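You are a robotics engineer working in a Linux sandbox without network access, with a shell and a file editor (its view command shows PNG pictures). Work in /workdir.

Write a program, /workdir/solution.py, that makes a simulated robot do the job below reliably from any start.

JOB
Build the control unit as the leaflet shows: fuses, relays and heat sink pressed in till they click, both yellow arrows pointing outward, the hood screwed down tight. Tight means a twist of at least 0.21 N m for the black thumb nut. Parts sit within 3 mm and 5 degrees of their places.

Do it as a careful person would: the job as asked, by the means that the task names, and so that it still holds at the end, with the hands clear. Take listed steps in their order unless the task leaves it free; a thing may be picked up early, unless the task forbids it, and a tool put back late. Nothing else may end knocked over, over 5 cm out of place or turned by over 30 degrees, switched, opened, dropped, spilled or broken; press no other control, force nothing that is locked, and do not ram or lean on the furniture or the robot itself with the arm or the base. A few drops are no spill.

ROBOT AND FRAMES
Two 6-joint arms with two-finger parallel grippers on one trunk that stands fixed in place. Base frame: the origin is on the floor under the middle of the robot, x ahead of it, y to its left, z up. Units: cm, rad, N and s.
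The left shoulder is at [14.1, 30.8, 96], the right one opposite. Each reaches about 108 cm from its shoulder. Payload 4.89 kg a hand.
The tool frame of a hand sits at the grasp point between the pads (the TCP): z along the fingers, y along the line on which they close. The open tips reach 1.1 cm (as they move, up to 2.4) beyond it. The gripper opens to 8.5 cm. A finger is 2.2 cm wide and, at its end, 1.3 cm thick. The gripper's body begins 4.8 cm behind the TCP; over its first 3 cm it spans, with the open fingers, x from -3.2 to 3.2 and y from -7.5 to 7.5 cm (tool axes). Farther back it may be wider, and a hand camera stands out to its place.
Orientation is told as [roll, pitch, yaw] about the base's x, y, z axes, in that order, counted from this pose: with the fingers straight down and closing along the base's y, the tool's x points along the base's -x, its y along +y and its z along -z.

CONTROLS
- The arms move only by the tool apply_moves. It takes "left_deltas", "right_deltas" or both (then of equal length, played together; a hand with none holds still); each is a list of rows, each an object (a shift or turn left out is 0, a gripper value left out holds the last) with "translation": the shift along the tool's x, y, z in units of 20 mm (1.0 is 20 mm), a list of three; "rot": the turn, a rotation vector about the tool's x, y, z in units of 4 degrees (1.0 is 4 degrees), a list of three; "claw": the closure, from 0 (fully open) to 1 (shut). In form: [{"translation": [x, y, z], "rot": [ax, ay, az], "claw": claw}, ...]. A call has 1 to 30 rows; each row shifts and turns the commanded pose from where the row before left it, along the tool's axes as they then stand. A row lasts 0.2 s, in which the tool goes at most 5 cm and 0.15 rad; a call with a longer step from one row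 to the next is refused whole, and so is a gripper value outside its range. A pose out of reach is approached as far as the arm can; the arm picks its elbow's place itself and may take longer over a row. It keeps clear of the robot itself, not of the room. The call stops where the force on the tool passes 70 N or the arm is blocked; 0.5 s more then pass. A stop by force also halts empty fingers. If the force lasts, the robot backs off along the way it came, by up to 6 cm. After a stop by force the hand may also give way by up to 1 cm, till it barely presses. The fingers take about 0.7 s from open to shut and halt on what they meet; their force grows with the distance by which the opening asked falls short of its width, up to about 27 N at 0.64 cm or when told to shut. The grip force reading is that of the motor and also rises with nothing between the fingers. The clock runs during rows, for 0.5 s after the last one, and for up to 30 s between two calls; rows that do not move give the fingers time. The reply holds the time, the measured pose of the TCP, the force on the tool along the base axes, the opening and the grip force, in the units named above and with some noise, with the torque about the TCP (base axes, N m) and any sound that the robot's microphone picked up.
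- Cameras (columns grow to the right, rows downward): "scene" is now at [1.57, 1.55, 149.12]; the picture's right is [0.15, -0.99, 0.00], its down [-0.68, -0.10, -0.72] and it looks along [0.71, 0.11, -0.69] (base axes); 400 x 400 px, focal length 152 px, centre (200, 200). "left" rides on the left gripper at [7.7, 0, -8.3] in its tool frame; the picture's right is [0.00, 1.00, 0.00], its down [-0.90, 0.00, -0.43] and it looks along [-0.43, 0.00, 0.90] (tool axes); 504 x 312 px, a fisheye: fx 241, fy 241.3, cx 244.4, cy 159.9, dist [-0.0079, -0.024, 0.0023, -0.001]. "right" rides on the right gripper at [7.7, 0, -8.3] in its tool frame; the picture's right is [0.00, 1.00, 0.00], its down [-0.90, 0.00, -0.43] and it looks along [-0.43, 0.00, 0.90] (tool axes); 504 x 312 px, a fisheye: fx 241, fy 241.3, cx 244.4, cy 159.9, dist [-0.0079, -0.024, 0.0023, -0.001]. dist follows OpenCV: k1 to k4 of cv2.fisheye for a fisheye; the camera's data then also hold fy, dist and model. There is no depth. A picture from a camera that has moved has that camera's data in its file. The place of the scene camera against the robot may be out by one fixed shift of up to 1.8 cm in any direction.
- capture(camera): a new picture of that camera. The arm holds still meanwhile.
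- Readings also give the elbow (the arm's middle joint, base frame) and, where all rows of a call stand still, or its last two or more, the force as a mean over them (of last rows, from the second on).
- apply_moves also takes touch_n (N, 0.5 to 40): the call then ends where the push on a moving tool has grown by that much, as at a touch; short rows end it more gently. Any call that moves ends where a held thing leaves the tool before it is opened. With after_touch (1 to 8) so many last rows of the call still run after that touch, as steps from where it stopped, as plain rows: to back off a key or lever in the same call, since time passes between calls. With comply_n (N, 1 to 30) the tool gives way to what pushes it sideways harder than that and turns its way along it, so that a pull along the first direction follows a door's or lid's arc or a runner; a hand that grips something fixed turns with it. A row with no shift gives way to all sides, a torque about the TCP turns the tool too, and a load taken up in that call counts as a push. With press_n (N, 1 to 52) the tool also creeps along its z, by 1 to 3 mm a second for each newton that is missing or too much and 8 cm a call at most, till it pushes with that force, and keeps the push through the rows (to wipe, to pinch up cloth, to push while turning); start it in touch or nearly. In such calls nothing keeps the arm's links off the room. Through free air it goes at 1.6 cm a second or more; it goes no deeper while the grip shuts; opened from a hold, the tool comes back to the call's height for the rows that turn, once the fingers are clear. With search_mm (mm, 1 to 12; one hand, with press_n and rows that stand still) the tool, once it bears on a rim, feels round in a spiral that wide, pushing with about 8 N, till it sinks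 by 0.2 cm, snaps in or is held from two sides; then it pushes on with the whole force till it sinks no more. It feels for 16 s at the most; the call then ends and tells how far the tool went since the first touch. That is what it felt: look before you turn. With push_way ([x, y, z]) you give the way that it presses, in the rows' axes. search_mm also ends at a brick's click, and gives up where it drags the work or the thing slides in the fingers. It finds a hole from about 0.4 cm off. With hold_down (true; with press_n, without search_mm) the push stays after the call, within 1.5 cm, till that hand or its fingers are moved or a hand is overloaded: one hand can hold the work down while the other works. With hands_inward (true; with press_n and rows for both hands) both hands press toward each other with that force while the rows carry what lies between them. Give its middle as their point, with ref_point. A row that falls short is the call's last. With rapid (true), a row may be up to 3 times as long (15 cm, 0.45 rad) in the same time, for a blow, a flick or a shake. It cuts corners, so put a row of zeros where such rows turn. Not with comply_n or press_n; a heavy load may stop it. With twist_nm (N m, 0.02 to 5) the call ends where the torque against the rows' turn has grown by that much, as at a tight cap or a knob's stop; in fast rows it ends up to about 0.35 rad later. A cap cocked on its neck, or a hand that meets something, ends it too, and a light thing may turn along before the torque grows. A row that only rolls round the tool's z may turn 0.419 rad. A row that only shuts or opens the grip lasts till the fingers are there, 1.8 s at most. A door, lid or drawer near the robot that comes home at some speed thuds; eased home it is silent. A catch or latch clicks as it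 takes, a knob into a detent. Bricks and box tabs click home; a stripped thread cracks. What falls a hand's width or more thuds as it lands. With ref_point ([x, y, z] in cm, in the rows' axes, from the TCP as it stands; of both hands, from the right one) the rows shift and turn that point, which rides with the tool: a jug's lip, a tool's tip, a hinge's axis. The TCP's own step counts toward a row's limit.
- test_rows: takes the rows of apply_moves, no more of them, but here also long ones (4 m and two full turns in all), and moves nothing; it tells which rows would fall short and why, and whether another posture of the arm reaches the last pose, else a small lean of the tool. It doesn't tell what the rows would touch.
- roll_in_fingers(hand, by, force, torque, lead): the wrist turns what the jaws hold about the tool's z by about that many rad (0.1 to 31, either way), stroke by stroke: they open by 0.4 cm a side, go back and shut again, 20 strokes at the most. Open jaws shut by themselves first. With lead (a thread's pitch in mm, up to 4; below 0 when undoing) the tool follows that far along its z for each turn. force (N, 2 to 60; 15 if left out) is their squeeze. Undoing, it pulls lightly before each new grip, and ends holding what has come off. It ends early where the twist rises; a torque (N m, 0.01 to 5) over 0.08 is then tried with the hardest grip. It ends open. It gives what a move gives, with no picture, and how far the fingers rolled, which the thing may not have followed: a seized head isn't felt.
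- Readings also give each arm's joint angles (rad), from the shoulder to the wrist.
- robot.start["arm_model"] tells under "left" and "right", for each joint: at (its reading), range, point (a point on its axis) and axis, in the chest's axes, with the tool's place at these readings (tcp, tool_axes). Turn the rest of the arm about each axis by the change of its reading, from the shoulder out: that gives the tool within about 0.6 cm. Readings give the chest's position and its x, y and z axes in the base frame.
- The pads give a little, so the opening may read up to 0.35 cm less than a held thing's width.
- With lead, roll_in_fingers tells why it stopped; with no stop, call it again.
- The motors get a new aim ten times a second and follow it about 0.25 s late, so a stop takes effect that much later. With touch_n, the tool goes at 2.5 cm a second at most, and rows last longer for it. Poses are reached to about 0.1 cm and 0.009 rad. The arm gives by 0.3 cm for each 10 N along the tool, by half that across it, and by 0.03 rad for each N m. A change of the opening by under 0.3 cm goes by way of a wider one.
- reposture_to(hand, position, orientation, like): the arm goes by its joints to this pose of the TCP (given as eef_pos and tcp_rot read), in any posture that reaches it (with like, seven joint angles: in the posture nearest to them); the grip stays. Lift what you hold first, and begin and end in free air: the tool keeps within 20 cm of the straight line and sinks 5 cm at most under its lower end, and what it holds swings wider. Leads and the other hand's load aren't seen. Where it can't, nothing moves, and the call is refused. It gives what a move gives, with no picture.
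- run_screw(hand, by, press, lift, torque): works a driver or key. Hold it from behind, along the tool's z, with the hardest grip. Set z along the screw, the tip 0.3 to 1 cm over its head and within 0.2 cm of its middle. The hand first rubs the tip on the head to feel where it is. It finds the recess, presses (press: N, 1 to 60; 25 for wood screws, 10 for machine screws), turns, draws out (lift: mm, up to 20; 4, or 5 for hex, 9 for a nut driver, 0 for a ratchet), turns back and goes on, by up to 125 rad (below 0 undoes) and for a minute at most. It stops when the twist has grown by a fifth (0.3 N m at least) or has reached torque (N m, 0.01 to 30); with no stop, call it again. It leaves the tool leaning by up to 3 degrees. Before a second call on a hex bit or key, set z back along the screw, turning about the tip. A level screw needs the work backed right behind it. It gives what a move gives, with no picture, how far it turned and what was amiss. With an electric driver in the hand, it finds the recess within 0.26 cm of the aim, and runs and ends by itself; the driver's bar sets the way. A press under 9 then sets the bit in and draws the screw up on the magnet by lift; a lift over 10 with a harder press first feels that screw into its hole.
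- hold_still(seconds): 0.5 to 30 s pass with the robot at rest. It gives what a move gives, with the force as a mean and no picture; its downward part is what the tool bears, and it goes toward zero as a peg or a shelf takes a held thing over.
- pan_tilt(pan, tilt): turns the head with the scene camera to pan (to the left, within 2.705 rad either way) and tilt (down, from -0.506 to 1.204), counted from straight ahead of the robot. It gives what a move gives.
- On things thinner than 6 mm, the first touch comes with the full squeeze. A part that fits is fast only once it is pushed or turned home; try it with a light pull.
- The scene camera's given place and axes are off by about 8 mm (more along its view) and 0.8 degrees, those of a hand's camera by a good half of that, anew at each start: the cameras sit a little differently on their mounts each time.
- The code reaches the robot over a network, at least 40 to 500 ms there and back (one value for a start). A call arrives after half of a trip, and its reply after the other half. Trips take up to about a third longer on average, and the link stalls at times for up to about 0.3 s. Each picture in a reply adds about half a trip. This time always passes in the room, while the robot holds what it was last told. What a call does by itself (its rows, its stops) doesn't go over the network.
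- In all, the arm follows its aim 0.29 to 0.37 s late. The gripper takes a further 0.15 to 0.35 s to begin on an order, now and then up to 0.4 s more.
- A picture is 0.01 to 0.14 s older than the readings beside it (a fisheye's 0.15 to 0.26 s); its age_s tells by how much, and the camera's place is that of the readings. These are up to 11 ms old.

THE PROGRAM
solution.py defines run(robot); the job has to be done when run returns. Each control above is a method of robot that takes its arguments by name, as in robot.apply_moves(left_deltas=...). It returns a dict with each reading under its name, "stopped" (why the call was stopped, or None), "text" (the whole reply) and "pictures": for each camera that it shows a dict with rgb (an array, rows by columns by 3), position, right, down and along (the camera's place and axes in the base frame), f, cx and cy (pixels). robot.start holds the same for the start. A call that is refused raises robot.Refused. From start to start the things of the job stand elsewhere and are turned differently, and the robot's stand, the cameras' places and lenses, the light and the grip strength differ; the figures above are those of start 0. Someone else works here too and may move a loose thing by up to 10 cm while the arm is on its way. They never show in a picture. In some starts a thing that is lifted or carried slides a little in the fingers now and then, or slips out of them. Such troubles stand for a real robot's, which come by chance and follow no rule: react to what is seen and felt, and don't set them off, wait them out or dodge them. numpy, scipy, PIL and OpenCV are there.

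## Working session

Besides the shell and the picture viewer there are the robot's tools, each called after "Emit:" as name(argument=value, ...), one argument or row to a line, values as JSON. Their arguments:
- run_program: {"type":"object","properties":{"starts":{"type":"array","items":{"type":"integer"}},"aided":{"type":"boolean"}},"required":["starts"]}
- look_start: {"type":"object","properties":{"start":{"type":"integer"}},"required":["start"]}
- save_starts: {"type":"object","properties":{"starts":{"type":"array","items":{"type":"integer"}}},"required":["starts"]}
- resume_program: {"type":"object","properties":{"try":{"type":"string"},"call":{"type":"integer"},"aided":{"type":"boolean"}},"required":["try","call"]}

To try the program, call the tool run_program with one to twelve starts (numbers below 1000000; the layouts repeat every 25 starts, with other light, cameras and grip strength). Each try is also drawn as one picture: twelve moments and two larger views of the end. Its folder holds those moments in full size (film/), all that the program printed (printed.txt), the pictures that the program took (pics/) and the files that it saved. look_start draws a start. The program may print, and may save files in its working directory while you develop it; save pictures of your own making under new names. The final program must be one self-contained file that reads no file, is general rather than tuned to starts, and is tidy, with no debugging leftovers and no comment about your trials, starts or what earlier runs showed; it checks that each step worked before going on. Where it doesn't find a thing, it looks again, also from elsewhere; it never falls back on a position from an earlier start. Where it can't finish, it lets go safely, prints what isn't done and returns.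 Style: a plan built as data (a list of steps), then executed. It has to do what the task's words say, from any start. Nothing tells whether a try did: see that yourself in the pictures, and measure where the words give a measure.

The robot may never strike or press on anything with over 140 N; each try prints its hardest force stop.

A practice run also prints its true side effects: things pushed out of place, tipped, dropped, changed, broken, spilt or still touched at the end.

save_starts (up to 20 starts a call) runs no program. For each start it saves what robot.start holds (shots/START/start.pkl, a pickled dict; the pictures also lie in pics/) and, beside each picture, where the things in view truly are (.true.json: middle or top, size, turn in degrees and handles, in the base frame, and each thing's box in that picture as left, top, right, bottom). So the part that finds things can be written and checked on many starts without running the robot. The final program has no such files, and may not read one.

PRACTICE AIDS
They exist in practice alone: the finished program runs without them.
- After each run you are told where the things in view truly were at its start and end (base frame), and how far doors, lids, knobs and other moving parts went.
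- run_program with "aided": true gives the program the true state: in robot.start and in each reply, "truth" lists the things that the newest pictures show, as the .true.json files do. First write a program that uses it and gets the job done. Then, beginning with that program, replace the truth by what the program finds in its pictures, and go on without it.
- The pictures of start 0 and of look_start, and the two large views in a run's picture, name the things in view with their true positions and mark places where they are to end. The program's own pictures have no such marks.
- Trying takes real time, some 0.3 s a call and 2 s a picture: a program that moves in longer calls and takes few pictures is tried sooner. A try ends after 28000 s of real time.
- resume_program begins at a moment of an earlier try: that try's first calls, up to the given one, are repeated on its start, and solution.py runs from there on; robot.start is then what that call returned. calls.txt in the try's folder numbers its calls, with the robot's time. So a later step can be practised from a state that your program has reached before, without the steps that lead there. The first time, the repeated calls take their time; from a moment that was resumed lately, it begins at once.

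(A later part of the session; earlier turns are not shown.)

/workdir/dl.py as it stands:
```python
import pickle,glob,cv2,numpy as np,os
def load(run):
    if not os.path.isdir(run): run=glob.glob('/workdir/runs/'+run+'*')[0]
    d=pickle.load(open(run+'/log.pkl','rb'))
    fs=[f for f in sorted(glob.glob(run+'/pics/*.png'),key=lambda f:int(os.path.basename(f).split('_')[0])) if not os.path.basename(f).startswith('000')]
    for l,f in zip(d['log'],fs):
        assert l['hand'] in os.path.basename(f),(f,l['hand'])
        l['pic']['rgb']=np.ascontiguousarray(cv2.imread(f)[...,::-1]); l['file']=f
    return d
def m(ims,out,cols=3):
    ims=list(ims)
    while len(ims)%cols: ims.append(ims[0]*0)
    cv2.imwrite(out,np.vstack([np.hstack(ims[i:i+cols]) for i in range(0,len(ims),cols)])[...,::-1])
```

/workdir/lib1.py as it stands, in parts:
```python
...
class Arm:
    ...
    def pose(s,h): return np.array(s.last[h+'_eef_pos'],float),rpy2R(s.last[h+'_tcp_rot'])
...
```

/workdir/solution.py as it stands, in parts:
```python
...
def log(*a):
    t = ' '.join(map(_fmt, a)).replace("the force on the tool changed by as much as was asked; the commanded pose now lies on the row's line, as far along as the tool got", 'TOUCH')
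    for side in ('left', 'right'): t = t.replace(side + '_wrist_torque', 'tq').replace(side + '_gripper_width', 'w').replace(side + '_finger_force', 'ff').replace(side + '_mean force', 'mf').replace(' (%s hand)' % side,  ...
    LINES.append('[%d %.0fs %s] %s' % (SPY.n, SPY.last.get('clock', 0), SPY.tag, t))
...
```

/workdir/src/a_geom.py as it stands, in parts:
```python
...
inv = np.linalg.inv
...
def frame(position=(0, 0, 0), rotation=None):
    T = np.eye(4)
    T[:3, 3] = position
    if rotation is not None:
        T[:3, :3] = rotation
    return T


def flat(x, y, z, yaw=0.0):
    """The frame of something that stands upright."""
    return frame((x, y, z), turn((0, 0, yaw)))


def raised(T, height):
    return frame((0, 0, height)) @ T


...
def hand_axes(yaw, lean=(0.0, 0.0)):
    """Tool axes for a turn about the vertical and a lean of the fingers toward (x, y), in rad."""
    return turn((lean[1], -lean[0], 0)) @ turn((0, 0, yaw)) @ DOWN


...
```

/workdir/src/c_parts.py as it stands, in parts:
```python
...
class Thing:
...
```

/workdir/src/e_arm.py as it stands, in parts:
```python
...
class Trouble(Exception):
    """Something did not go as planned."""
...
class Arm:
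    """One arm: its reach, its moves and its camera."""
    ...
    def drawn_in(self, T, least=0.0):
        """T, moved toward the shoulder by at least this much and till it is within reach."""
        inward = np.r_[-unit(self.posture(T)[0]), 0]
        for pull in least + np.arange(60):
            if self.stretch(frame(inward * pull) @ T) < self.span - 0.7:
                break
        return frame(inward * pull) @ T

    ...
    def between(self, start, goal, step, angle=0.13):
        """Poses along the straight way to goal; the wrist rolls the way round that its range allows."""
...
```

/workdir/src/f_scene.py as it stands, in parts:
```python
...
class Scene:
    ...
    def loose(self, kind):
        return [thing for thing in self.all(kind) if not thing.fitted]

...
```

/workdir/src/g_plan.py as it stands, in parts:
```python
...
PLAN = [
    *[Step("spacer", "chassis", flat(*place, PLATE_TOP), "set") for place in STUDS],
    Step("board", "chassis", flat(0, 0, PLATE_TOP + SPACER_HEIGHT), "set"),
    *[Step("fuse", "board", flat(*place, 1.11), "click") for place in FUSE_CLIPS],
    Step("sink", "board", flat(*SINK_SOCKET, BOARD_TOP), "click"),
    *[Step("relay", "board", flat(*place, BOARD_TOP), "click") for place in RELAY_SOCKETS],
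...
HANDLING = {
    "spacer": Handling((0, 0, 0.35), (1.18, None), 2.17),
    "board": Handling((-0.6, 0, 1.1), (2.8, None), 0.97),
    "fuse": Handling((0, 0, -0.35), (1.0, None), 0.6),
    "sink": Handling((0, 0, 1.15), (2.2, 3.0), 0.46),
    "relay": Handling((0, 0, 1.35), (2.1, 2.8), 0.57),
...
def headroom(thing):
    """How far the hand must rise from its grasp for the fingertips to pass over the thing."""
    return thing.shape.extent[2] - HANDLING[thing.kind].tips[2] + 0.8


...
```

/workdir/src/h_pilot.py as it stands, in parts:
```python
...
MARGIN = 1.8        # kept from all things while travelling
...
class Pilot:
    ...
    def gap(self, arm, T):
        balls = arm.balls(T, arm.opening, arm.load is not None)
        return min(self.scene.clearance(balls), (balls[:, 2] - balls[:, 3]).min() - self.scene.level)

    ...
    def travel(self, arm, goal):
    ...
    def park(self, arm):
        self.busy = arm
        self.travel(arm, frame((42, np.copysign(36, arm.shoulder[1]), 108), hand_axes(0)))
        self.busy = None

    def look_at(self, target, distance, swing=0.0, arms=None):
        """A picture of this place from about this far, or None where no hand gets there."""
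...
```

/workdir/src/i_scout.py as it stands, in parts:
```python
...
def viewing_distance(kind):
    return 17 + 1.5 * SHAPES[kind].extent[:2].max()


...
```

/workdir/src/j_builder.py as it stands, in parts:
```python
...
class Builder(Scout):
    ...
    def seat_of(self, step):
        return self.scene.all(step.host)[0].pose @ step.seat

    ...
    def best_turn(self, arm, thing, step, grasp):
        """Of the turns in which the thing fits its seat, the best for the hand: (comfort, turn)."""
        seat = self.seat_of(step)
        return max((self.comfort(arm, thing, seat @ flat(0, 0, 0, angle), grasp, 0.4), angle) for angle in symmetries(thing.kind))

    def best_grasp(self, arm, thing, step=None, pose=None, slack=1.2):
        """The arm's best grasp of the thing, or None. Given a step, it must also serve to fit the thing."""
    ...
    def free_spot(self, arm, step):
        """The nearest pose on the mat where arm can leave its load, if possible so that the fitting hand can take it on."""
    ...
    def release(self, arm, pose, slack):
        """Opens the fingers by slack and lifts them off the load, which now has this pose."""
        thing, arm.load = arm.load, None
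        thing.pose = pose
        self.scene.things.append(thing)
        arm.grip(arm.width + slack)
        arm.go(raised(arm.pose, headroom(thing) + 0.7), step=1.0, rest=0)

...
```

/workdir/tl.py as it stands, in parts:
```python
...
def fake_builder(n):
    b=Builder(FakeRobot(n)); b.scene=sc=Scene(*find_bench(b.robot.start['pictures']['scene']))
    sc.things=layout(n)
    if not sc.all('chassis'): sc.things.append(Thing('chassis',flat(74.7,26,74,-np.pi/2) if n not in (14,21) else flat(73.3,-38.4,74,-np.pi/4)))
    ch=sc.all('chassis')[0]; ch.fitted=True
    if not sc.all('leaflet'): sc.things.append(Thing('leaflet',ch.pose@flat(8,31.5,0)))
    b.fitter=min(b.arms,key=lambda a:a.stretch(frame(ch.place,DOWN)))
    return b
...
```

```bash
        self.play([{} for _ in range(12)], press_n=force, push_way=(-self.pose[2, :3]).tolist())''')
sub('/workdir/src/b_shape.py','''        self.extent = np.zeros(3)
''','''        self.extent, self.bottom = np.zeros(3), 0.0
''')
sub('/workdir/src/b_shape.py','''        self.extent = np.abs([self.extent, low, high]).max(0)
''','''        self.extent, self.bottom = np.abs([self.extent, low, high]).max(0), min(self.bottom, low[2])
''')
f='/workdir/src/f_scene.py'
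s=open(f).read()
i=s.index('# kind: (colour'); j=s.index('def tint_of')
s=s[:i]+'''# How a thing shows on the mat: its colour, the least and greatest patch of it in cm2, the height of that patch's middle,
# and the least edge match. Large things come first.
Sign = collections.namedtuple("Sign", "colour least most height match")

SIGNS = {
    "chassis": Sign("grey", 120, 420, 0.6, 0.33),
    "hood": Sign("smoke", 110, 520, 4.0, 0.28),
    "board": Sign("green", 50, 200, 0.2, 0.33),
    "rest": Sign("grey", 30, 90, 0.2, 0.33),
    "inlet": Sign("blue", 4, 30, 1.9, 0.35),
    "relay": Sign("orange", 2.5, 17, 1.4, 0.35),
    "fan": Sign("black", 4, 40, 2.7, 0.35),
    "nut": Sign("black", 2.5, 12, 1.3, 0.38),
    "fuse": Sign("white", 1.0, 5.5, 0.9, 0.28),
    "sink": Sign("metal", 2.5, 18, 1.8, 0.2),
    "spacer": Sign("white", 0.25, 3.2, 1.0, 0.25),
}


'''+s[j:]
s=s.replace('''        self.things = []
        self.wall = bench @ flat(0, size[1] / 2 - 5, 0)
''','''        self.things = []
        self.last_seen = {}           # for each kind, where one was lost from sight
''')
s=s.replace('''    def near(self, thing, distance=25):''','''    def lacks(self, kind):
        if ALLSPOTS and SPY.tag == "search": return True  #D
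        return len(self.all(kind)) < STOCK[kind]

    def surest(self, kind):
        """The loose things of this kind, less the doubtful ones where there are too many."""
        spare = max(0, len(self.all(kind)) - STOCK[kind])
        return sorted(self.loose(kind), key=lambda thing: thing.evidence)[spare:]

    def near(self, thing, distance=25):''')
s=s.replace('''        gap = (-put(inv(self.wall), middles)[:, 1] - radii).min()''','''        gap = (self.size[1] / 2 - put(inv(self.bench), middles)[:, 1] - radii).min()''')
s=s.replace('''between these balls and the wall or any thing; the bench top is left to the caller.''','''between these balls and any thing or the mat's far edge; the mat itself is left to the caller.''')
s=s.replace('''    def colours(self, view):''','''    def spots(self, centre, radius):
        """Points spread over the mat within radius of centre, the nearest first."""
        lines = [np.linspace(2 - half, half - 2, int(half / 2)) for half in self.size / 2]
        points = put(self.bench, [(x, y, self.level + 1 - self.bench[2, 3]) for x, y in itertools.product(*lines)])
        distances = np.linalg.norm((points - centre)[:, :2], axis=1)
        return np.array([points[i] for i in np.argsort(distances)
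                         if distances[i] < radius and not any(thing.covers(points[i]) for thing in self.things)])

    def shown(self, points, view, distance):
        """Which of these points the picture shows well, from no farther than this."""
        uv = view.project(points)
        return ((np.linalg.norm(points - view.camera[:3, 3], axis=1) < distance) & (np.abs(uv - view.centre) < (190, 135)).all(1)
                & ~view.hidden(points, self.things, 1.0))

    def set_level(self, level):
        for thing in self.things:
            thing.pose = raised(thing.pose, level - self.level)
        self.level = level

    def colours(self, view):''')
s=s.replace('''        ground = [view.on_level(np.argwhere(labels == i)[::3, ::-1], self.level) for view in views
                  for area, middle, labels, i in patches(self.colours(view)["white"], 5)''','''        if self.all("leaflet"):
            return
        ground = [view.on_level(np.argwhere(labels == i)[::3, ::-1], self.level) for view in views
                  for area, middle, labels, i in patches(self.colours(view)["white"], 5)''')
s=s.replace('SIGNS[thing.kind][4]','SIGNS[thing.kind].match').replace('SIGNS[thing.kind][0]','SIGNS[thing.kind].colour')
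s=s.replace('''            self.things.remove(thing)

    def discover''','''            self.things.remove(thing)
            self.last_seen[thing.kind] = thing.place

    def discover''')
s+='''
    def start_afresh(self, views):
        """Looks through these pictures again, now that the cameras are calibrated."""
        for view in views:
            view.colours = None
        for thing in self.things:
            thing.detail = 0
        self.notice(views)
'''
open(f,'w').write(s)
f='/workdir/dev.py'
s=open(f).read()
i=s.index('def after_slip'); j=s.index('def tag(')
s=s[:i]+'''def after_slip(builder, arm, lost):
    log('slipped', arm.load_pose[:3, 3]); FELL.append((lost.kind, arm.load_pose[:3, 3], builder))
FELL = []
def fell_report():
    kind, place, builder = FELL[-1]
    c = [t for t in SPY.truth or [] if KIND.get(t['name']) == kind and np.linalg.norm(t['centre'][:2] - place[:2]) < 14 and not any(k.kind == kind and np.linalg.norm(k.place[:2] - t['centre'][:2]) < 1 for k in builder.scene.things)]
    if c:
        t = min(c, key=lambda t: np.linalg.norm(t['centre'] - place)); FELL.pop()
        local = put(inv(builder.scene.all('chassis')[0].pose), t['centre'])
        log('fell', t, place, local); brag('fell %s tilt %s' % (local.round(1), t.get('tilt')))
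'''+s[j:]
s=s.replace("STOP_AT = 99","STOP_AT = 99\nALLSPOTS = False")
s=s.replace("                for t in s.truth or []: SEEN[","                if FELL: fell_report()\n                for t in s.truth or []: SEEN[")
s=s.replace("if what == 'survey' or d > 0.6","if what in ('survey', 'calibrated') or d > 0.6").replace("if T and what == 'survey': out","if T and what in ('survey', 'calibrated'): out")
s=s.replace("T = [u for u in map(truthing, SEEN.values()) if u]; SEEN.clear()","T = [u for u in map(truthing, SEEN.values()) if u and u.kind != 'leaflet']\n    if what != 'calibrated': SEEN.clear()")
s=s.replace("if t not in used and t not in T]","if t not in used and t.kind != 'leaflet']")
open(f,'w').write(s)
sub('/workdir/build.py',"    if o.get('stop')","    if o.get('allspots'): d=d.replace('ALLSPOTS = False','ALLSPOTS = True')\n    if o.get('stop')")
sub('/workdir/tl.py',"def log(*a): pass","ALLSPOTS=False\ndef log(*a): pass")
sub('/workdir/tl.py',"    sc.wall=ch.pose@flat(0,52,0)\n","")
E
cd /workdir && python build.py allspots stop=0 && cat t6.py
```

```text
1699 lines
from tl import *
for n in range(25):
    t0=time.time(); b=fake_builder(n); arm=b.fitter; out=[]
    arms=sorted(b.arms,key=lambda a:a is not b.fitter)
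    for step in PLAN:
        th=b.scene.loose(step.kind)
        if not th:
            t=Thing(step.kind,b.seat_of(step)); t.fitted=True; b.scene.things.append(t); continue
        t=th[0]
        for a in (arms if t.kind=='hood' else arms[:1]):
            g=b.best_grasp(a,t,step)
            if g: break
        if g and (t.kind=='hood' or lean_of(g.tool)>0.01): out.append('%s direct %s lean %.2f tot %.0f roll %.1f'%(t.kind,'' if a is arm else 'HELPER',g.lean,np.degrees(lean_of(g.tool)),a.roll(t.pose@g.tool)))
        if g is None:
            for a in arms:
                g=b.best_grasp(a,t)
                if g is not None: break
            if g is None: out.append('**%s NONE'%t.kind)
            else:
                a.load,a.hold,a.width,a.pose=t,inv(g.tool),g.width,t.pose@g.tool; b.scene.things.remove(t)
                try: sp=b.free_spot(a,step); r='%.0fcm/%.1f'%(np.linalg.norm(sp[:2,3]-t.place[:2]),wrap(heading(sp)-heading(t.pose)))
                except Trouble: r='**nospot'
                b.scene.things.append(t); a.load=None
                out.append('%s %s w%.1f lean %.0f roll %.1f %s'%(t.kind,'' if a is arm else 'HELPER',g.width,np.degrees(lean_of(g.tool)),a.roll(a.pose),r))
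        t.pose,t.fitted=b.seat_of(step),True
    print(n,arm.side,'%.1fs'%(time.time()-t0),'; '.join(out))
```

```bash
cd /workdir && cat > t7.py <<'E'
"""kinematic dry run of the routes on the 25 layouts"""
from tl import *
def go(s,*goals,**o):
    s.rows=0; last=s.pose
    for g in goals: s.rows+=len(s.between(last,g,o.get('step',4))); last=g
    s.top=max(g[2,3] for g in goals)-s.pose[2,3]; s.pose=goals[-1]
Arm.go=go; Arm.look=lambda s:True
def grip(s,o): s.opening=o
Arm.grip=grip
for n in map(int,sys.argv[1:] or range(25)):
    t0=time.time(); b=fake_builder(n); out=[]
    for a in b.arms: a.pose=frame((42,np.copysign(36,a.shoulder[1]),108),hand_axes(0)); a.calibrated=True
    hands=sorted(b.arms,key=lambda a:a is not b.fitter)
    for step in PLAN:
        if not b.scene.loose(step.kind):
            t=Thing(step.kind,b.seat_of(step)); t.fitted=True; b.scene.things.append(t); continue
        t=b.scene.loose(step.kind)[0]
        try:
          for _ in range(3):
            if not b.look_at(t.place,viewing_distance(t.kind)): out.append('**nolook '+t.kind)
            ways=[(arm,step) for arm in (hands if step.kind=="hood" else hands[:1])]+[(arm,None) for arm in hands]
            for a,purpose in ways:
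                g=b.best_grasp(a,t,purpose)
                if g: break
            else: raise Trouble('no grasp')
            a.grip(g.width+1.6); b.travel(a,raised(t.pose@g.tool,headroom(t)))
            a.load,a.hold,a.width,a.opening=t,inv(g.tool),g.width,g.width; b.scene.things.remove(t); a.pose=raised(t.pose@g.tool,MARGIN+0.3)
            if purpose: break
            sp=b.free_spot(a,step); b.travel(a,raised(sp,MARGIN+0.3)@inv(a.hold)); out.append('down-'+t.kind); a.pose=sp@inv(a.hold); b.release(a,sp,1.6)
          entry=HANDLING[t.kind].entry; angle=b.best_turn(a,t,step,g)[1]; goal=b.seat_of(step)@flat(0,0,0,angle)@inv(a.hold)
          lift=next((lift for lift in entry+0.7+np.arange(12) if b.gap(a,raised(goal,lift))>0.2),entry+0.7)
          b.travel(a,raised(goal,lift)); out.append('%s %d/%.0f'%(t.kind[:2],a.rows,a.top))
          a.pose=goal; t.fitted=True; b.release(a,b.seat_of(step)@flat(0,0,0,angle),0.4); b.travel(a,a.drawn_in(raised(a.pose,5))); a.opening=8.5
        except Trouble as e:
            out.append('**%s %s'%(t.kind,e)); t.pose,t.fitted=b.seat_of(step),True
            if t not in b.scene.things: b.scene.things.append(t)
            for a in b.arms: a.load=None; a.pose=frame((42,np.copysign(36,a.shoulder[1]),108),hand_axes(0))
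    b.park(b.busy)
    print(n,b.fitter.side,'%.0fs'%(time.time()-t0),' '.join(out),flush=True)
E
timeout 560 python t7.py
```

```text
0 left 14s sp 33/8 sp 9/3 sp 22/8 bo 26/8 fu 16/4 fu 21/4 si 25/4 re 25/8 re 24/7 in 27/8 down-fan fa 30/8 ho 28/8 nu 15/8 nu 41/9
1 left 11s sp 15/8 sp 23/3 sp 22/8 sp 10/3 bo 23/8 fu 22/4 fu 30/4 si 25/4 down-relay re 24/3 re 25/7 in 22/8 fa 27/8 ho 43/13 nu 16/8 nu 32/10
2 right 13s sp 28/8 sp 19/3 sp 16/8 sp 15/3 bo 29/8 fu 20/4 fu 22/4 si 21/4 re 23/3 in 28/8 fa 26/8 ho 26/8 nu 33/8 down-nut nu 23/8
3 left 13s sp 18/8 sp 24/6 bo 34/8 fu 26/4 fu 27/4 si 28/4 down-relay re 23/3 re 16/4 in 25/8 fa 41/8 ho 28/8 nu 27/8 nu 14/8
4 left 12s sp 16/8 sp 15/3 bo 29/8 fu 24/4 fu 26/4 si 35/4 re 16/3 re 31/8 in 31/8 fa 24/8 ho 31/9 nu 24/8 nu 27/8
5 left 14s sp 17/8 sp 19/3 sp 18/8 sp 16/3 bo 29/8 fu 28/4 fu 28/4 si 31/4 re 27/3 re 30/8 down-inlet in 33/8 fa 46/8 ho 22/8 nu 23/8 nu 25/10
6 left 12s sp 16/8 sp 9/3 bo 34/8 fu 26/4 fu 26/4 si 31/4 re 19/3 re 21/4 down-inlet in 33/8 fa 29/8 ho 32/8 down-nut nu 14/8 nu 29/10
7 left 14s sp 18/8 down-spacer sp 21/8 sp 19/8 bo 28/8 fu 26/4 fu 27/4 si 28/4 down-relay re 22/3 re 34/8 in 22/8 fa 36/8 ho 28/8 down-nut nu 30/8 nu 23/8
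8 left 12s sp 16/8 bo 33/8 fu 29/4 fu 29/4 si 32/4 re 29/3 down-relay re 34/7 in 28/8 fa 45/8 ho 29/8 nu 17/8 nu 22/10
9 right 17s sp 16/8 sp 9/3 sp 21/8 bo 32/8 fu 20/4 fu 23/4 si 25/4 re 22/3 re 34/8 in 30/8 down-fan fa 33/8 ho 24/8 nu 20/8 down-nut nu 19/8
10 right 13s sp 21/8 sp 9/3 sp 27/8 bo 24/8 fu 24/4 fu 27/4 si 31/4 re 18/4 re 28/7 in 21/8 fa 36/8 ho 26/8 nu 24/9
11 right 16s sp 27/8 sp 29/3 bo 27/8 fu 18/4 fu 21/4 si 18/4 re 22/3 re 22/4 in 27/8 down-fan fa 36/8 ho 27/8 nu 18/10 nu 25/10
12 left 16s sp 31/8 sp 16/3 sp 18/8 bo 27/8 fu 28/4 fu 28/4 si 28/4 re 20/3 down-relay re 24/4 in 26/8 down-fan fa 29/8 ho 28/10 nu 25/10 nu 21/10
13 left 16s sp 37/8 sp 21/3 bo 32/8 fu 29/4 fu 29/4 si 29/4 re 22/3 re 34/7 in 31/8 fa 40/8 ho 32/8 nu 14/8 nu 29/9
14 right 17s sp 18/8 sp 29/8 sp 14/8 sp 15/3 bo 35/8 fu 25/4 fu 26/4 si 19/4 re 16/3 re 16/4 in 35/8 fa 26/8 ho 26/8 down-nut nu 32/9 down-nut nu 21/8
15 left 14s sp 32/8 sp 31/3 bo 25/8 fu 28/4 fu 29/4 si 24/4 re 23/3 re 32/7 down-inlet in 33/8 fa 38/8 ho 36/8 nu 27/9 nu 14/8
16 right 11s sp 23/8 sp 26/4 sp 18/8 bo 29/8 fu 23/4 fu 26/4 si 11/4 re 11/3 re 31/7 in 29/8 fa 35/8 ho 25/8 down-nut nu 24/8
17 left 12s sp 34/8 sp 19/3 sp 25/8 bo 35/8 fu 21/4 si 18/4 re 24/3 re 35/8 in 29/8 fa 22/8 ho 27/8 nu 22/10 nu 22/8
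18 right 13s sp 17/8 sp 34/3 sp 28/8 bo 23/8 fu 20/4 fu 25/4 si 29/4 re 13/4 re 27/8 down-inlet in 20/8 down-fan fa 22/8 ho 28/8 nu 21/8 nu 27/8
19 left 14s sp 30/8 sp 19/8 sp 17/8 bo 23/8 fu 30/4 fu 33/4 si 29/4 down-relay re 18/5 in 24/8 fa 20/8 ho 43/14 nu 24/8 down-nut nu 39/8
20 left 11s sp 23/8 sp 14/4 sp 34/8 bo 29/8 fu 29/4 fu 29/4 si 24/4 re 20/3 re 16/4 down-inlet in 20/8 fa 32/8 ho 33/8 nu 18/10
21 right 14s sp 29/8 sp 18/8 sp 35/8 sp 34/8 bo 24/8 fu 20/4 fu 23/4 si 12/4 re 20/4 re 26/7 in 19/8 fa 19/8 ho 29/8 down-nut nu 23/8 nu 23/9
22 left 12s sp 15/8 bo 30/8 fu 29/4 fu 29/4 si 34/4 re 15/3 down-inlet in 28/8 fa 34/8 ho 29/8 nu 15/8 down-nut nu 38/8
23 left 9s sp 17/8 bo 27/8 fu 23/4 fu 28/4 down-relay re 23/3 re 26/4 in 32/8 fa 31/8 ho 29/11 nu 16/8 nu 14/8
24 left 9s bo 35/8 fu 21/4 fu 24/4 si 13/4 re 24/3 in 33/8 fa 27/8 ho 29/8 nu 28/8 nu 16/8
```

Emit:
run_program(
  starts=[123,125,126,127,128,129,130,131,132,133,134,135],
  aided=true,
)

```text
start 123: the program did not end by itself; ended at 440 s after 149 calls; force stops 0; side effects: none; picture: runs/018_start123/film.png
truly, at the start (base frame, cm): control board middle [76.6, 50.8, 75.4], turned 3.0 degrees; white spacer middle [70.4, 38.4, 74.6], turned -16.0 degrees; cooling fan middle [77.3, 3.8, 76.5], turned 120.0 degrees; mains inlet middle [65.8, -20.9, 75.6], turned -23.0 degrees; clear hood middle [90.9, -7.5, 78.7], turned -104.0 degrees; cartridge fuse middle [93.9, 38.9, 75.3], turned -64.0 degrees; cartridge fuse middle [98.2, 41.0, 75.3], turned -64.0 degrees; plug-in relay middle [97.4, 50.9, 75.2], turned -51.0 degrees; plug-in relay middle [88.8, 12.4, 75.2], turned 71.0 degrees; heat sink middle [86.4, 25.3, 75.2], turned 10.0 degrees; black thumb nut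 middle [69.2, -2.2, 74.9], turned 177.0 degrees; black thumb nut middle [60.2, 24.1, 74.9], turned 154.0 degrees; steel chassis middle [74.7, 21.0, 77.9], turned -90.0 degrees
truly, at the end (base frame, cm): control board middle [76.6, 50.8, 75.4], turned 3.0 degrees; white spacer middle [92.3, 28.0, 74.6], turned -91.0 degrees; white spacer middle [70.4, 38.4, 74.6], turned -16.0 degrees; white spacer middle [85.8, 19.7, 74.6], turned 113.0 degrees; cooling fan middle [77.3, 3.8, 76.5], turned 120.0 degrees; mains inlet middle [65.8, -20.9, 75.6], turned -23.0 degrees; clear hood middle [90.9, -7.5, 78.7], turned -104.0 degrees; cartridge fuse middle [93.9, 38.9, 75.3], turned -64.0 degrees; cartridge fuse middle [98.2, 41.0, 75.3], turned -64.0 degrees; plug-in relay middle [97.4, 50.9, 75.2], turned -51.0 degrees; plug-in relay middle [88.8, 12.4, 75.2], turned 71.0 degrees; heat sink middle [86.4, 25.3, 75.2], turned 10.0 degrees; black thumb nut middle [69.2, -2.2, 74.9], turned 177.0 degrees; black thumb nut middle [60.2, 24.1, 74.9], turned 154.0 degrees; fuse rest middle [96.0, 39.9, 74.6], turned -64.0 degrees; leaflet middle [115.5, 26.6, 87.3], turned -85.0 degrees

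start 125: the simulator could not run this start; take another

start 126: the simulator could not run this start; take another

start 127: the program ran to its end; ended at 86 s after 31 calls; force stops 0; side effects: none; picture: runs/018_start127/film.png
truly, at the start (base frame, cm): control board middle [48.5, -20.5, 75.4], turned 169.0 degrees; white spacer middle [54.6, -8.8, 74.6], turned 32.0 degrees; white spacer middle [92.7, -59.3, 74.6], turned -5.0 degrees; white spacer middle [89.9, -44.0, 74.6], turned 98.0 degrees; cooling fan middle [91.5, -29.9, 76.5], turned 60.0 degrees; mains inlet middle [87.0, -53.1, 75.6], turned 172.0 degrees; clear hood middle [105.5, -43.2, 78.7], turned -39.0 degrees; cartridge fuse middle [69.5, -16.9, 75.3], turned -38.0 degrees; cartridge fuse middle [72.4, -13.1, 75.3], turned -38.0 degrees; plug-in relay middle [73.4, -4.1, 75.2], turned 100.0 degrees; heat sink middle [63.5, -22.5, 75.2], turned 76.0 degrees; black thumb nut middle [91.0, -67.4, 74.9], turned 118.0 degrees; black thumb nut middle [98.8, -75.9, 74.9], turned 130.0 degrees; fuse rest middle [70.9, -15.1, 74.6], turned -38.0 degrees; steel chassis middle [73.3, -38.4, 77.9], turned -45.0 degrees
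truly, at the end (base frame, cm): control board middle [48.5, -20.5, 75.4], turned 169.0 degrees; white spacer middle [54.6, -8.8, 74.6], turned 32.0 degrees; white spacer middle [86.2, -18.6, 74.6], turned -112.0 degrees; cooling fan middle [91.5, -29.9, 76.5], turned 60.0 degrees; mains inlet middle [87.0, -53.1, 75.6], turned 172.0 degrees; clear hood middle [105.5, -43.2, 78.7], turned -39.0 degrees; cartridge fuse middle [69.5, -16.9, 75.3], turned -38.0 degrees; cartridge fuse middle [72.4, -13.1, 75.3], turned -38.0 degrees; plug-in relay middle [73.4, -4.1, 75.2], turned 100.0 degrees; plug-in relay middle [93.9, -21.3, 75.2], turned 122.0 degrees; heat sink middle [63.5, -22.5, 75.2], turned 76.0 degrees; black thumb nut middle [91.0, -67.4, 74.9], turned 118.0 degrees
Stopped: left hand out of reach, approached as far as the arm can.
Not fitted: spacer, spacer, spacer, spacer, board, fuse, fuse, sink, relay, relay, inlet, fan, hood, nut, nut.

real 119 s, cpu 16 s, calls 31, pictures 12, clock 85.4

start 128: the simulator could not run this start; take another

start 129: the program did not end by itself; ended at 470 s after 174 calls; force stops 0; side effects: none; picture: runs/018_start129/film.png
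truly, at the start (base frame, cm): control board middle [70.7, 56.1, 75.4], turned 57.0 degrees; white spacer middle [64.7, 39.4, 74.6], turned -47.0 degrees; white spacer middle [63.7, 6.2, 74.6], turned -142.0 degrees; cooling fan middle [86.8, 22.7, 76.5], turned 155.0 degrees; mains inlet middle [68.1, -8.1, 75.6], turned -46.0 degrees; clear hood middle [89.7, -6.7, 78.7], turned -51.0 degrees; cartridge fuse middle [86.5, 46.5, 75.3], turned -125.0 degrees; cartridge fuse middle [90.4, 43.8, 75.3], turned -125.0 degrees; plug-in relay middle [87.0, 54.1, 75.2], turned -103.0 degrees; plug-in relay middle [80.3, 67.5, 75.2], turned -172.0 degrees; heat sink middle [77.0, 73.1, 75.2], turned 12.0 degrees; black thumb nut middle [65.5, -2.2, 74.9], turned -26.0 degrees; black thumb nut middle [69.4, 6.2, 74.9], turned -78.0 degrees; steel chassis middle [74.7, 31.0, 77.9], turned -90.0 degrees
truly, at the end (base frame, cm): control board middle [70.7, 56.1, 75.4], turned 57.0 degrees; white spacer middle [64.7, 39.4, 74.6], turned -47.0 degrees; white spacer middle [96.1, 29.5, 74.6], turned -69.0 degrees; white spacer middle [97.2, 20.1, 74.6], turned 131.0 degrees; white spacer middle [63.7, 6.2, 74.6], turned -142.0 degrees; cooling fan middle [86.8, 22.7, 76.5], turned 155.0 degrees; mains inlet middle [68.1, -8.1, 75.6], turned -46.0 degrees; clear hood middle [89.7, -6.7, 78.7], turned -51.0 degrees; cartridge fuse middle [86.5, 46.5, 75.3], turned -125.0 degrees; cartridge fuse middle [90.4, 43.8, 75.3], turned -125.0 degrees; plug-in relay middle [87.0, 54.1, 75.2], turned -103.0 degrees; plug-in relay middle [80.3, 67.5, 75.2], turned -172.0 degrees; heat sink middle [77.0, 73.1, 75.2], turned 12.0 degrees; black thumb nut middle [65.5, -2.2, 74.9], turned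 -26.0 degrees; black thumb nut middle [69.4, 6.2, 74.9], turned -78.0 degrees

start 130: the simulator could not run this start; take another

start 131: the program ran to its end; ended at 949 s after 258 calls; force stops 0; side effects: none; picture: runs/018_start131/film.png
truly, at the start (base frame, cm): control board middle [70.1, 45.0, 75.4], turned 93.0 degrees; white spacer middle [90.7, 49.4, 74.6], turned 24.0 degrees; white spacer middle [63.0, 24.9, 74.6], turned 130.0 degrees; white spacer middle [63.2, 12.1, 74.6], turned 164.0 degrees; cooling fan middle [86.0, 12.5, 76.5], turned -124.0 degrees; mains inlet middle [71.5, -23.3, 75.6], turned 47.0 degrees; clear hood middle [88.1, -19.8, 78.7], turned 107.0 degrees; cartridge fuse middle [83.0, 40.2, 75.3], turned -108.0 degrees; cartridge fuse middle [87.6, 38.7, 75.3], turned -108.0 degrees; plug-in relay middle [79.4, 52.3, 75.2], turned 2.0 degrees; plug-in relay middle [85.5, 20.4, 75.2], turned -142.0 degrees; heat sink middle [73.4, 58.8, 75.2], turned -34.0 degrees; black thumb nut middle [97.0, 12.3, 74.9], turned -90.0 degrees; black thumb nut middle [75.1, -5.6, 74.9], turned -147.0 degrees; steel chassis middle [74.7, 21.0, 77.9], turned -90.0 degrees; fuse rest middle [85.2, 39.5, 74.6], turned -108.0 degrees
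truly, at the end (base frame, cm): control board middle [70.1, 45.0, 75.4], turned 93.0 degrees; white spacer middle [90.7, 49.4, 74.6], turned 24.0 degrees; cooling fan middle [86.0, 12.5, 76.5], turned -124.0 degrees; mains inlet middle [71.5, -23.3, 75.6], turned 47.0 degrees; clear hood middle [88.1, -19.8, 78.7], turned 107.0 degrees; cartridge fuse middle [83.0, 40.2, 75.3], turned -108.0 degrees; cartridge fuse middle [87.6, 38.7, 75.3], turned -108.0 degrees; plug-in relay middle [79.4, 52.3, 75.2], turned 2.0 degrees; heat sink middle [73.4, 58.8, 75.2], turned -34.0 degrees; black thumb nut middle [97.0, 12.3, 74.9], turned -90.0 degrees; black thumb nut middle [75.1, -5.6, 74.9], turned -147.0 degrees; black power relay middle [93.4, -66.6, 76.7], turned 180.0 degrees; blue power relay middle [87.3, -66.6, 76.7], turned 180.0 degrees; orange power relay middle [81.2, -66.6, 76.7], turned 180.0 degrees; black power relay middle [75.1, -66.6, 76.7], turned 180.0 degrees; blue power relay middle [69.0, -66.6, 76.7], turned 180.0 degrees
|spa
real 2361 s, cpu 345 s, calls 258, pictures 110, clock 947.9

start 132: the program ran to its end; ended at 1038 s after 286 calls; force stops 0; side effects: none; picture: runs/018_start132/film.png
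truly, at the start (base frame, cm): control board middle [73.9, 45.8, 75.4], turned 48.0 degrees; white spacer middle [60.5, 37.8, 74.6], turned 14.0 degrees; white spacer middle [61.7, 17.5, 74.6], turned -36.0 degrees; cooling fan middle [66.5, -9.9, 76.5], turned 135.0 degrees; mains inlet middle [91.7, 22.8, 75.6], turned -56.0 degrees; clear hood middle [90.2, -12.3, 78.7], turned 170.0 degrees; cartridge fuse middle [88.7, 33.3, 75.3], turned -109.0 degrees; plug-in relay middle [102.2, 50.2, 75.2], turned 142.0 degrees; plug-in relay middle [81.1, 62.4, 75.2], turned -89.0 degrees; heat sink middle [91.3, 52.4, 75.2], turned 112.0 degrees; black thumb nut middle [67.0, -26.8, 74.9], turned -152.0 degrees; black thumb nut middle [66.3, 0.8, 74.9], turned -127.0 degrees; steel chassis middle [74.7, 21.0, 77.9], turned -90.0 degrees
truly, at the end (base frame, cm): control board middle [73.9, 45.8, 75.4], turned 48.0 degrees; white spacer middle [99.7, 41.5, 74.6], turned -84.0 degrees; white spacer middle [93.7, 8.1, 74.6], turned 49.0 degrees; cooling fan middle [66.5, -9.9, 76.5], turned 135.0 degrees; mains inlet middle [91.7, 22.8, 75.6], turned -56.0 degrees; clear hood middle [90.2, -12.3, 78.7], turned 170.0 degrees; cartridge fuse middle [88.7, 33.3, 75.3], turned -109.0 degrees; cartridge fuse middle [93.3, 31.7, 75.3], turned -109.0 degrees; plug-in relay middle [102.2, 50.2, 75.2], turned 142.0 degrees; plug-in relay middle [81.1, 62.4, 75.2], turned -89.0 degrees; heat sink middle [91.3, 52.4, 75.2], turned 112.0 degrees; black thumb nut middle [67.0, -26.8, 74.9], turned -152.0 degrees; black thumb nut middle [66.3, 0.8, 74.9], turned -127.0 degrees; black power relay middle [93.4, -66.6, 76.7], turned 180.0 degrees; blue power relay middle [87.3,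 -66.6, 76.7], turned 180.0 degrees; orange power relay middle [81.2, -66.6, 76.7], turned 180.0 degrees
|spa
real 2338 s, cpu 324 s, calls 286, pictures 119, clock 1037.0

start 133: the simulator could not run this start; take another

start 134: the program ran to its end; ended at 684 s after 201 calls; force stops 0; side effects: none; picture: runs/018_start134/film.png
truly, at the start (base frame, cm): control board middle [59.5, -14.8, 75.4], turned 130.0 degrees; white spacer middle [72.2, -16.9, 74.6], turned -103.0 degrees; white spacer middle [72.9, -38.8, 74.6], turned 43.0 degrees; cooling fan middle [100.7, -51.7, 76.5], turned 132.0 degrees; mains inlet middle [92.1, -42.3, 75.6], turned 152.0 degrees; clear hood middle [110.4, -35.6, 78.7], turned -38.0 degrees; cartridge fuse middle [87.1, -11.9, 75.3], turned -41.0 degrees; cartridge fuse middle [90.2, -8.3, 75.3], turned -41.0 degrees; plug-in relay middle [73.7, -3.3, 75.2], turned 90.0 degrees; plug-in relay middle [50.4, 1.0, 75.2], turned -145.0 degrees; heat sink middle [70.7, -7.7, 75.2], turned -22.0 degrees; black thumb nut middle [81.9, -46.5, 74.9], turned -117.0 degrees; black thumb nut middle [107.7, -59.2, 74.9], turned 68.0 degrees
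truly, at the end (base frame, cm): control board middle [59.5, -14.8, 75.4], turned 130.0 degrees; white spacer middle [96.1, -23.6, 74.6], turned -175.0 degrees; white spacer middle [72.2, -16.9, 74.6], turned -103.0 degrees; cooling fan middle [100.7, -51.7, 76.5], turned 132.0 degrees; mains inlet middle [92.1, -42.3, 75.6], turned 152.0 degrees; clear hood middle [110.4, -35.6, 78.7], turned -38.0 degrees; cartridge fuse middle [87.1, -11.9, 75.3], turned -41.0 degrees; cartridge fuse middle [90.2, -8.3, 75.3], turned -41.0 degrees; plug-in relay middle [73.7, -3.3, 75.2], turned 90.0 degrees; plug-in relay middle [50.4, 1.0, 75.2], turned -145.0 degrees; heat sink middle [70.7, -7.7, 75.2], turned -22.0 degrees
|spa
real 2120 s, cpu 291 s, calls 201, pictures 96, clock 682.3

start 135: the program ran to its end; ended at 79 s after 31 calls; force stops 0; side effects: none; picture: runs/018_start135/film.png
truly, at the start (base frame, cm): control board middle [56.0, -22.3, 75.4], turned 66.0 degrees; white spacer middle [78.1, -20.1, 74.6], turned -141.0 degrees; white spacer middle [67.4, -49.0, 74.6], turned -135.0 degrees; white spacer middle [80.0, -10.9, 74.6], turned 115.0 degrees; cooling fan middle [89.1, -64.7, 76.5], turned -16.0 degrees; mains inlet middle [94.7, -36.4, 75.6], turned 15.0 degrees; clear hood middle [103.8, -52.6, 78.7], turned 45.0 degrees; cartridge fuse middle [65.6, -12.6, 75.3], turned -46.0 degrees; cartridge fuse middle [69.1, -9.2, 75.3], turned -46.0 degrees; plug-in relay middle [86.9, -21.7, 75.2], turned -82.0 degrees; plug-in relay middle [60.4, -2.4, 75.2], turned 133.0 degrees; heat sink middle [70.2, 2.8, 75.2], turned 76.0 degrees; black thumb nut middle [83.0, -56.4, 74.9], turned 19.0 degrees; steel chassis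 middle [73.3, -38.4, 77.9], turned -45.0 degrees; fuse rest middle [67.3, -10.9, 74.6], turned -46.0 degrees
truly, at the end (base frame, cm): control board middle [56.0, -22.3, 75.4], turned 66.0 degrees; white spacer middle [78.1, -20.1, 74.6], turned -141.0 degrees; white spacer middle [80.0, -10.9, 74.6], turned 115.0 degrees; cooling fan middle [89.1, -64.7, 76.5], turned -16.0 degrees; mains inlet middle [94.7, -36.4, 75.6], turned 15.0 degrees; clear hood middle [103.8, -52.6, 78.7], turned 45.0 degrees; cartridge fuse middle [65.6, -12.6, 75.3], turned -46.0 degrees; cartridge fuse middle [69.1, -9.2, 75.3], turned -46.0 degrees; plug-in relay middle [86.9, -21.7, 75.2], turned -82.0 degrees; plug-in relay middle [60.4, -2.4, 75.2], turned 133.0 degrees; heat sink middle [70.2, 2.8, 75.2], turned 76.0 degrees; black thumb nut middle [83.0, -56.4, 74.9], turned 19.0 degrees
Stopped: left hand out of reach, approached as far as the arm can.
Not fitted: spacer, spacer, spacer, spacer, board, fuse, fuse, sink, relay, relay, inlet, fan, hood, nut, nut.

real 107 s, cpu 16 s, calls 31, pictures 12, clock 78.9
```

```bash
cd /workdir; ls runs/018*; tail -3 runs/018_start123/printed.txt runs/018_start129/printed.txt; tail -3 runs/018_start123/calls.txt | cut -c1-300; dmesg 2>/dev/null | tail -3; cat /sys/fs/cgroup/memory.events /sys/fs/cgroup/memory.max /sys/fs/cgroup/memory.peak 2>/dev/null; free -m; python - <<'E'
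import pickle,numpy as np
for r in ('127','135'):
    d=pickle.load(open(f'/workdir/runs/018_start{r}/log.pkl','rb'))
    for c in d['calls']:
        if c['r']['stopped'] or any('reach' in k for k in c['r']): print(c['n'],c['tag'],c['kw'],c['r']['text']); break
print(d['start']['arm_model']['left']['range'])
E
```

```text
runs/018_start123:
calls.txt
film
film.png
pics
printed.txt
solution.py

runs/018_start125:
pics
printed.txt
solution.py

runs/018_start126:
pics
printed.txt
solution.py

runs/018_start127:
calls.txt
dev.txt
film
film.png
log.pkl
pics
printed.txt
solution.py

runs/018_start128:
pics
printed.txt
solution.py

runs/018_start129:
calls.txt
film
film.png
pics
printed.txt
solution.py

runs/018_start130:
pics
printed.txt
solution.py

runs/018_start131:
calls.txt
dev.txt
film
film.png
log.pkl
pics
printed.txt
solution.py

runs/018_start132:
calls.txt
dev.txt
film
film.png
log.pkl
pics
printed.txt
solution.py

runs/018_start133:
pics
printed.txt
solution.py

runs/018_start134:
calls.txt
dev.txt
film
film.png
log.pkl
pics
printed.txt
solution.py

runs/018_start135:
calls.txt
dev.txt
film
film.png
log.pkl
pics
printed.txt
solution.py
147 435.8 s capture
148 439.4 s apply_moves
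149 439.7 s capture
               total        used        free      shared  buff/cache   available
Mem:            3987         345        3651          13         214        3641
Swap:              0           0           0
30 calibrate {'left_deltas': 9} clock: 80.0
left_eef_pos: [58.44, -27.99, 94.26]
left_tcp_rot: [0.276, -0.054, -0.752]
left_wrist_force: [-0.1, 0.1, 0.3]
left_wrist_torque: [0.02, -0.02, 0.02]
left_gripper_width: 8.52
left_finger_force: 0.0
left_joint angles: [0.852, 1.075, 0.0, 0.468, 1.569, 1.85, 0.103]
left_elbow: [29.99, 13.4, 116.54]
left hand out of reach, approached as far as the arm can: row 4 (row 4: the arm would meet the other arm; short by 2.2 cm and 0.052 rad)
right_eef_pos: [42.0, -35.95, 107.92]
right_tcp_rot: [0.0, 0.003, 0.0]
right_wrist_force: [0.9, 0.1, -0.4]
right_wrist_torque: [0.01, 0.03, -0.05]
right_gripper_width: 8.52
right_finger_force: 0.2
right_joint angles: [-0.209, -0.361, 0.0, 2.023, 1.66, 1.571, -0.209]
right_elbow: [-8.66, -38.33, 135.55]
left joints allow a turn about the tool's z of: [3.142, -2.967]
chest position: [0.01, -0.03, 95.99]
chest axes: [[1.0, -0.0001, -0.0001], [0.0001, 1.0, 0.0001], [0.0001, -0.0001, 1.0]]
head pan, tilt: [-0.199, 0.923]
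30 calibrate {'left_deltas': 9} clock: 73.6
left_eef_pos: [58.29, -28.03, 94.15]
left_tcp_rot: [0.272, -0.05, -0.751]
left_wrist_force: [-0.1, 0.4, -0.1]
left_wrist_torque: [0.06, -0.01, 0.0]
left_gripper_width: 8.54
left_finger_force: 0.0
left_joint angles: [0.852, 1.077, 0.0, 0.468, 1.567, 1.848, 0.105]
left_elbow: [29.85, 13.37, 116.13]
left hand out of reach, approached as far as the arm can: row 4 (row 4: the arm would meet the other arm; short by 2.2 cm and 0.052 rad)
right_eef_pos: [42.04, -36.16, 107.86]
right_tcp_rot: [0.002, -0.005, 0.003]
right_wrist_force: [-0.9, 0.6, 0.3]
right_wrist_torque: [0.02, 0.0, -0.05]
right_gripper_width: 8.54
right_finger_force: 0.1
right_joint angles: [-0.216, -0.367, 0.0, 2.032, 1.67, 1.567, -0.22]
right_elbow: [-8.78, -38.08, 135.64]
left joints allow a turn about the tool's z of: [3.142, -2.967]
chest position: [0.0, -0.0, 95.99]
chest axes: [[1.0, -0.0001, 0.0], [0.0001, 1.0, 0.0], [0.0, 0.0, 1.0]]
head pan, tilt: [-0.264, 0.789]
[[-2.96706, 2.96706], [-1.65806, 1.95477], [0.0, 0.0], [0.03491, 2.86234], [-1.15192, 4.76475], [-2.96706, 2.96706], [-3.05433, 3.05433]]tail: option used in invalid context -- 3
```

```bash
cd /workdir && for r in 131 132 134; do cut -c1-520 runs/018_start$r/dev.txt; done; ls runs/018_start123/pics | tail -4;  ls runs/018_start125/pics | wc -l
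```

```text
[27 66s calibrate] calibration left [-0.451 -0.253  0.549  0.002  0.002  0.009  0.252 -0.001  0.016 -0.008] 0.615 7
[42 100s calibrate] calibration right [-0.206 -0.183 -0.34   0.001 -0.005  0.001  0.085  0.103  0.    -0.006] 0.591 7
[42 100s calibrate] calibrated board 0.1/0; **MISSED spacer [90.7 49.4 74. ]; spacer 0.1/-0; spacer 0.1/0; fan 0.1/0; inlet 0.1/-1; hood 0.1/0; fuse 0.2/-1; fuse 0.1/-1; relay 0.1/-1; relay 0.1/-0; sink 1.7/89; nut 0.2/0; nut 0.2/-0; rest 0.2/-0; chassis 0.1/-0; spacer 0.1/-0 {'leaflet': 1, 'chassis': 1, 'hood': 1, 'board': 1, 'rest': 1, 'inlet': 1, 'relay': 2, 'fan': 1, 'nut': 2, 'sink': 1, 'fuse': 2, 'spacer': 3}
[258 948s search] survey board 0.1/-0; spacer 0.2/0; spacer 0.1/-0; spacer 0.1/0; fan 0.2/0; inlet 0.1/-0; hood 0.1/0; fuse 0.1/1; fuse 0.2/0; relay 0.1/0; relay 0.1/-1; sink 0.1/0; nut 0.1/0; nut 0.1/-0; rest 0.2/-0; chassis 0.1/-0; spacer 0.1/-0; **EXTRA fan [57.7 22.5 74. ]; **EXTRA sink [112.3  36.7  74. ]; **EXTRA sink [117.8  38.   74. ] {'leaflet': 1, 'chassis': 1, 'hood': 1, 'board': 1, 'rest': 1, 'inlet': 1, 'relay': 2, 'fan': 2, 'nut': 2, 'fuse': 2, 'spacer': 4, 'sink': 3}
======== step 0 spacer cpu 346
[27 63s calibrate] calibration left [-0.489  0.172  0.219 -0.005  0.002  0.003  0.338  0.526  0.022 -0.003] 0.631 7
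[42 97s calibrate] calibration right [-0.066 -0.004 -0.307  0.01   0.002  0.007  0.043  0.13   0.    -0.   ] 0.602 7
[42 97s calibrate] calibrated board 0.1/-0; spacer 0.0/0; spacer 0.1/0; fan 0.3/-1; inlet 0.1/-0; hood 0.1/1; fuse 0.2/-0; fuse 0.2/0; **MISSED relay [102.2  50.2  74. ]; relay 0.1/0; sink 1.6/32; nut 0.0/-0; nut 0.1/-0; chassis 0.1/0; rest 0.1/0; spacer 0.1/0; spacer 1.5/0; **EXTRA fan [59.  54.3 74. ]; **EXTRA sink [102.   50.2  74. ] {'leaflet': 1, 'chassis': 1, 'hood': 1, 'board': 1, 'rest': 1, 'inlet': 1, 'relay': 1, 'nut': 2, 'fan': 2, 'fuse': 2, 'sink': 2, 'spacer': 4}
[286 1037s search] survey board 0.1/0; spacer 0.1/0; spacer 0.1/0; fan 0.0/-0; inlet 0.1/-1; hood 0.1/-0; fuse 0.5/1; fuse 0.1/2; relay 0.1/-1; relay 0.1/1; sink 0.1/-0; nut 0.1/-0; nut 0.1/-0; chassis 0.1/0; rest 0.2/0; spacer 0.1/0; spacer 0.1/0; **EXTRA sink [111.1  40.7  74. ] {'leaflet': 1, 'chassis': 1, 'hood': 1, 'board': 1, 'rest': 1, 'inlet': 1, 'relay': 2, 'nut': 2, 'fan': 1, 'fuse': 2, 'spacer': 4, 'sink': 2}
======== step 0 spacer cpu 325
[26 63s calibrate] calibration right [ 0.298 -0.013  0.355 -0.008  0.011 -0.003 -0.763  0.643  0.113  0.003] 0.624 7
[41 99s calibrate] calibration left [ 0.538 -0.04  -0.41  -0.001 -0.004 -0.003 -0.052  0.118  0.    -0.001] 0.614 7
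[41 99s calibrate] calibrated board 0.1/-0; spacer 0.1/0; spacer 0.1/0; spacer 0.1/-0; fan 0.1/1; inlet 0.1/-0; hood 0.2/-1; fuse 0.2/-0; fuse 0.2/-18; relay 0.1/1; relay 0.1/1; sink 0.1/0; nut 0.1/0; nut 0.0/0; chassis 0.0/-0; rest 0.2/-0; spacer 0.1/0; **EXTRA fuse [ 80.7 -50.1  74.6]; **EXTRA sink [91.1  7.4 74.1] {'leaflet': 1, 'chassis': 1, 'hood': 1, 'board': 1, 'rest': 1, 'inlet': 1, 'relay': 2, 'fan': 1, 'nut': 2, 'spacer': 4, 'fuse': 3, 'sink': 2}
[201 682s search] survey board 0.1/0; spacer 0.0/0; spacer 0.1/0; spacer 0.1/-0; fan 0.1/-1; inlet 0.1/-0; hood 0.2/-1; fuse 0.6/0; fuse 0.7/-1; relay 0.0/-1; relay 0.1/0; sink 0.3/-0; nut 0.1/0; nut 0.0/0; chassis 0.0/-0; rest 0.1/-0; spacer 0.1/0; **EXTRA sink [91.1  7.4 74.1] {'leaflet': 1, 'chassis': 1, 'hood': 1, 'board': 1, 'rest': 1, 'inlet': 1, 'relay': 2, 'fan': 1, 'nut': 2, 'spacer': 4, 'fuse': 2, 'sink': 2}
======== step 0 spacer cpu 291
177_left.json
177_left.png
179_left.json
179_left.png
166
```

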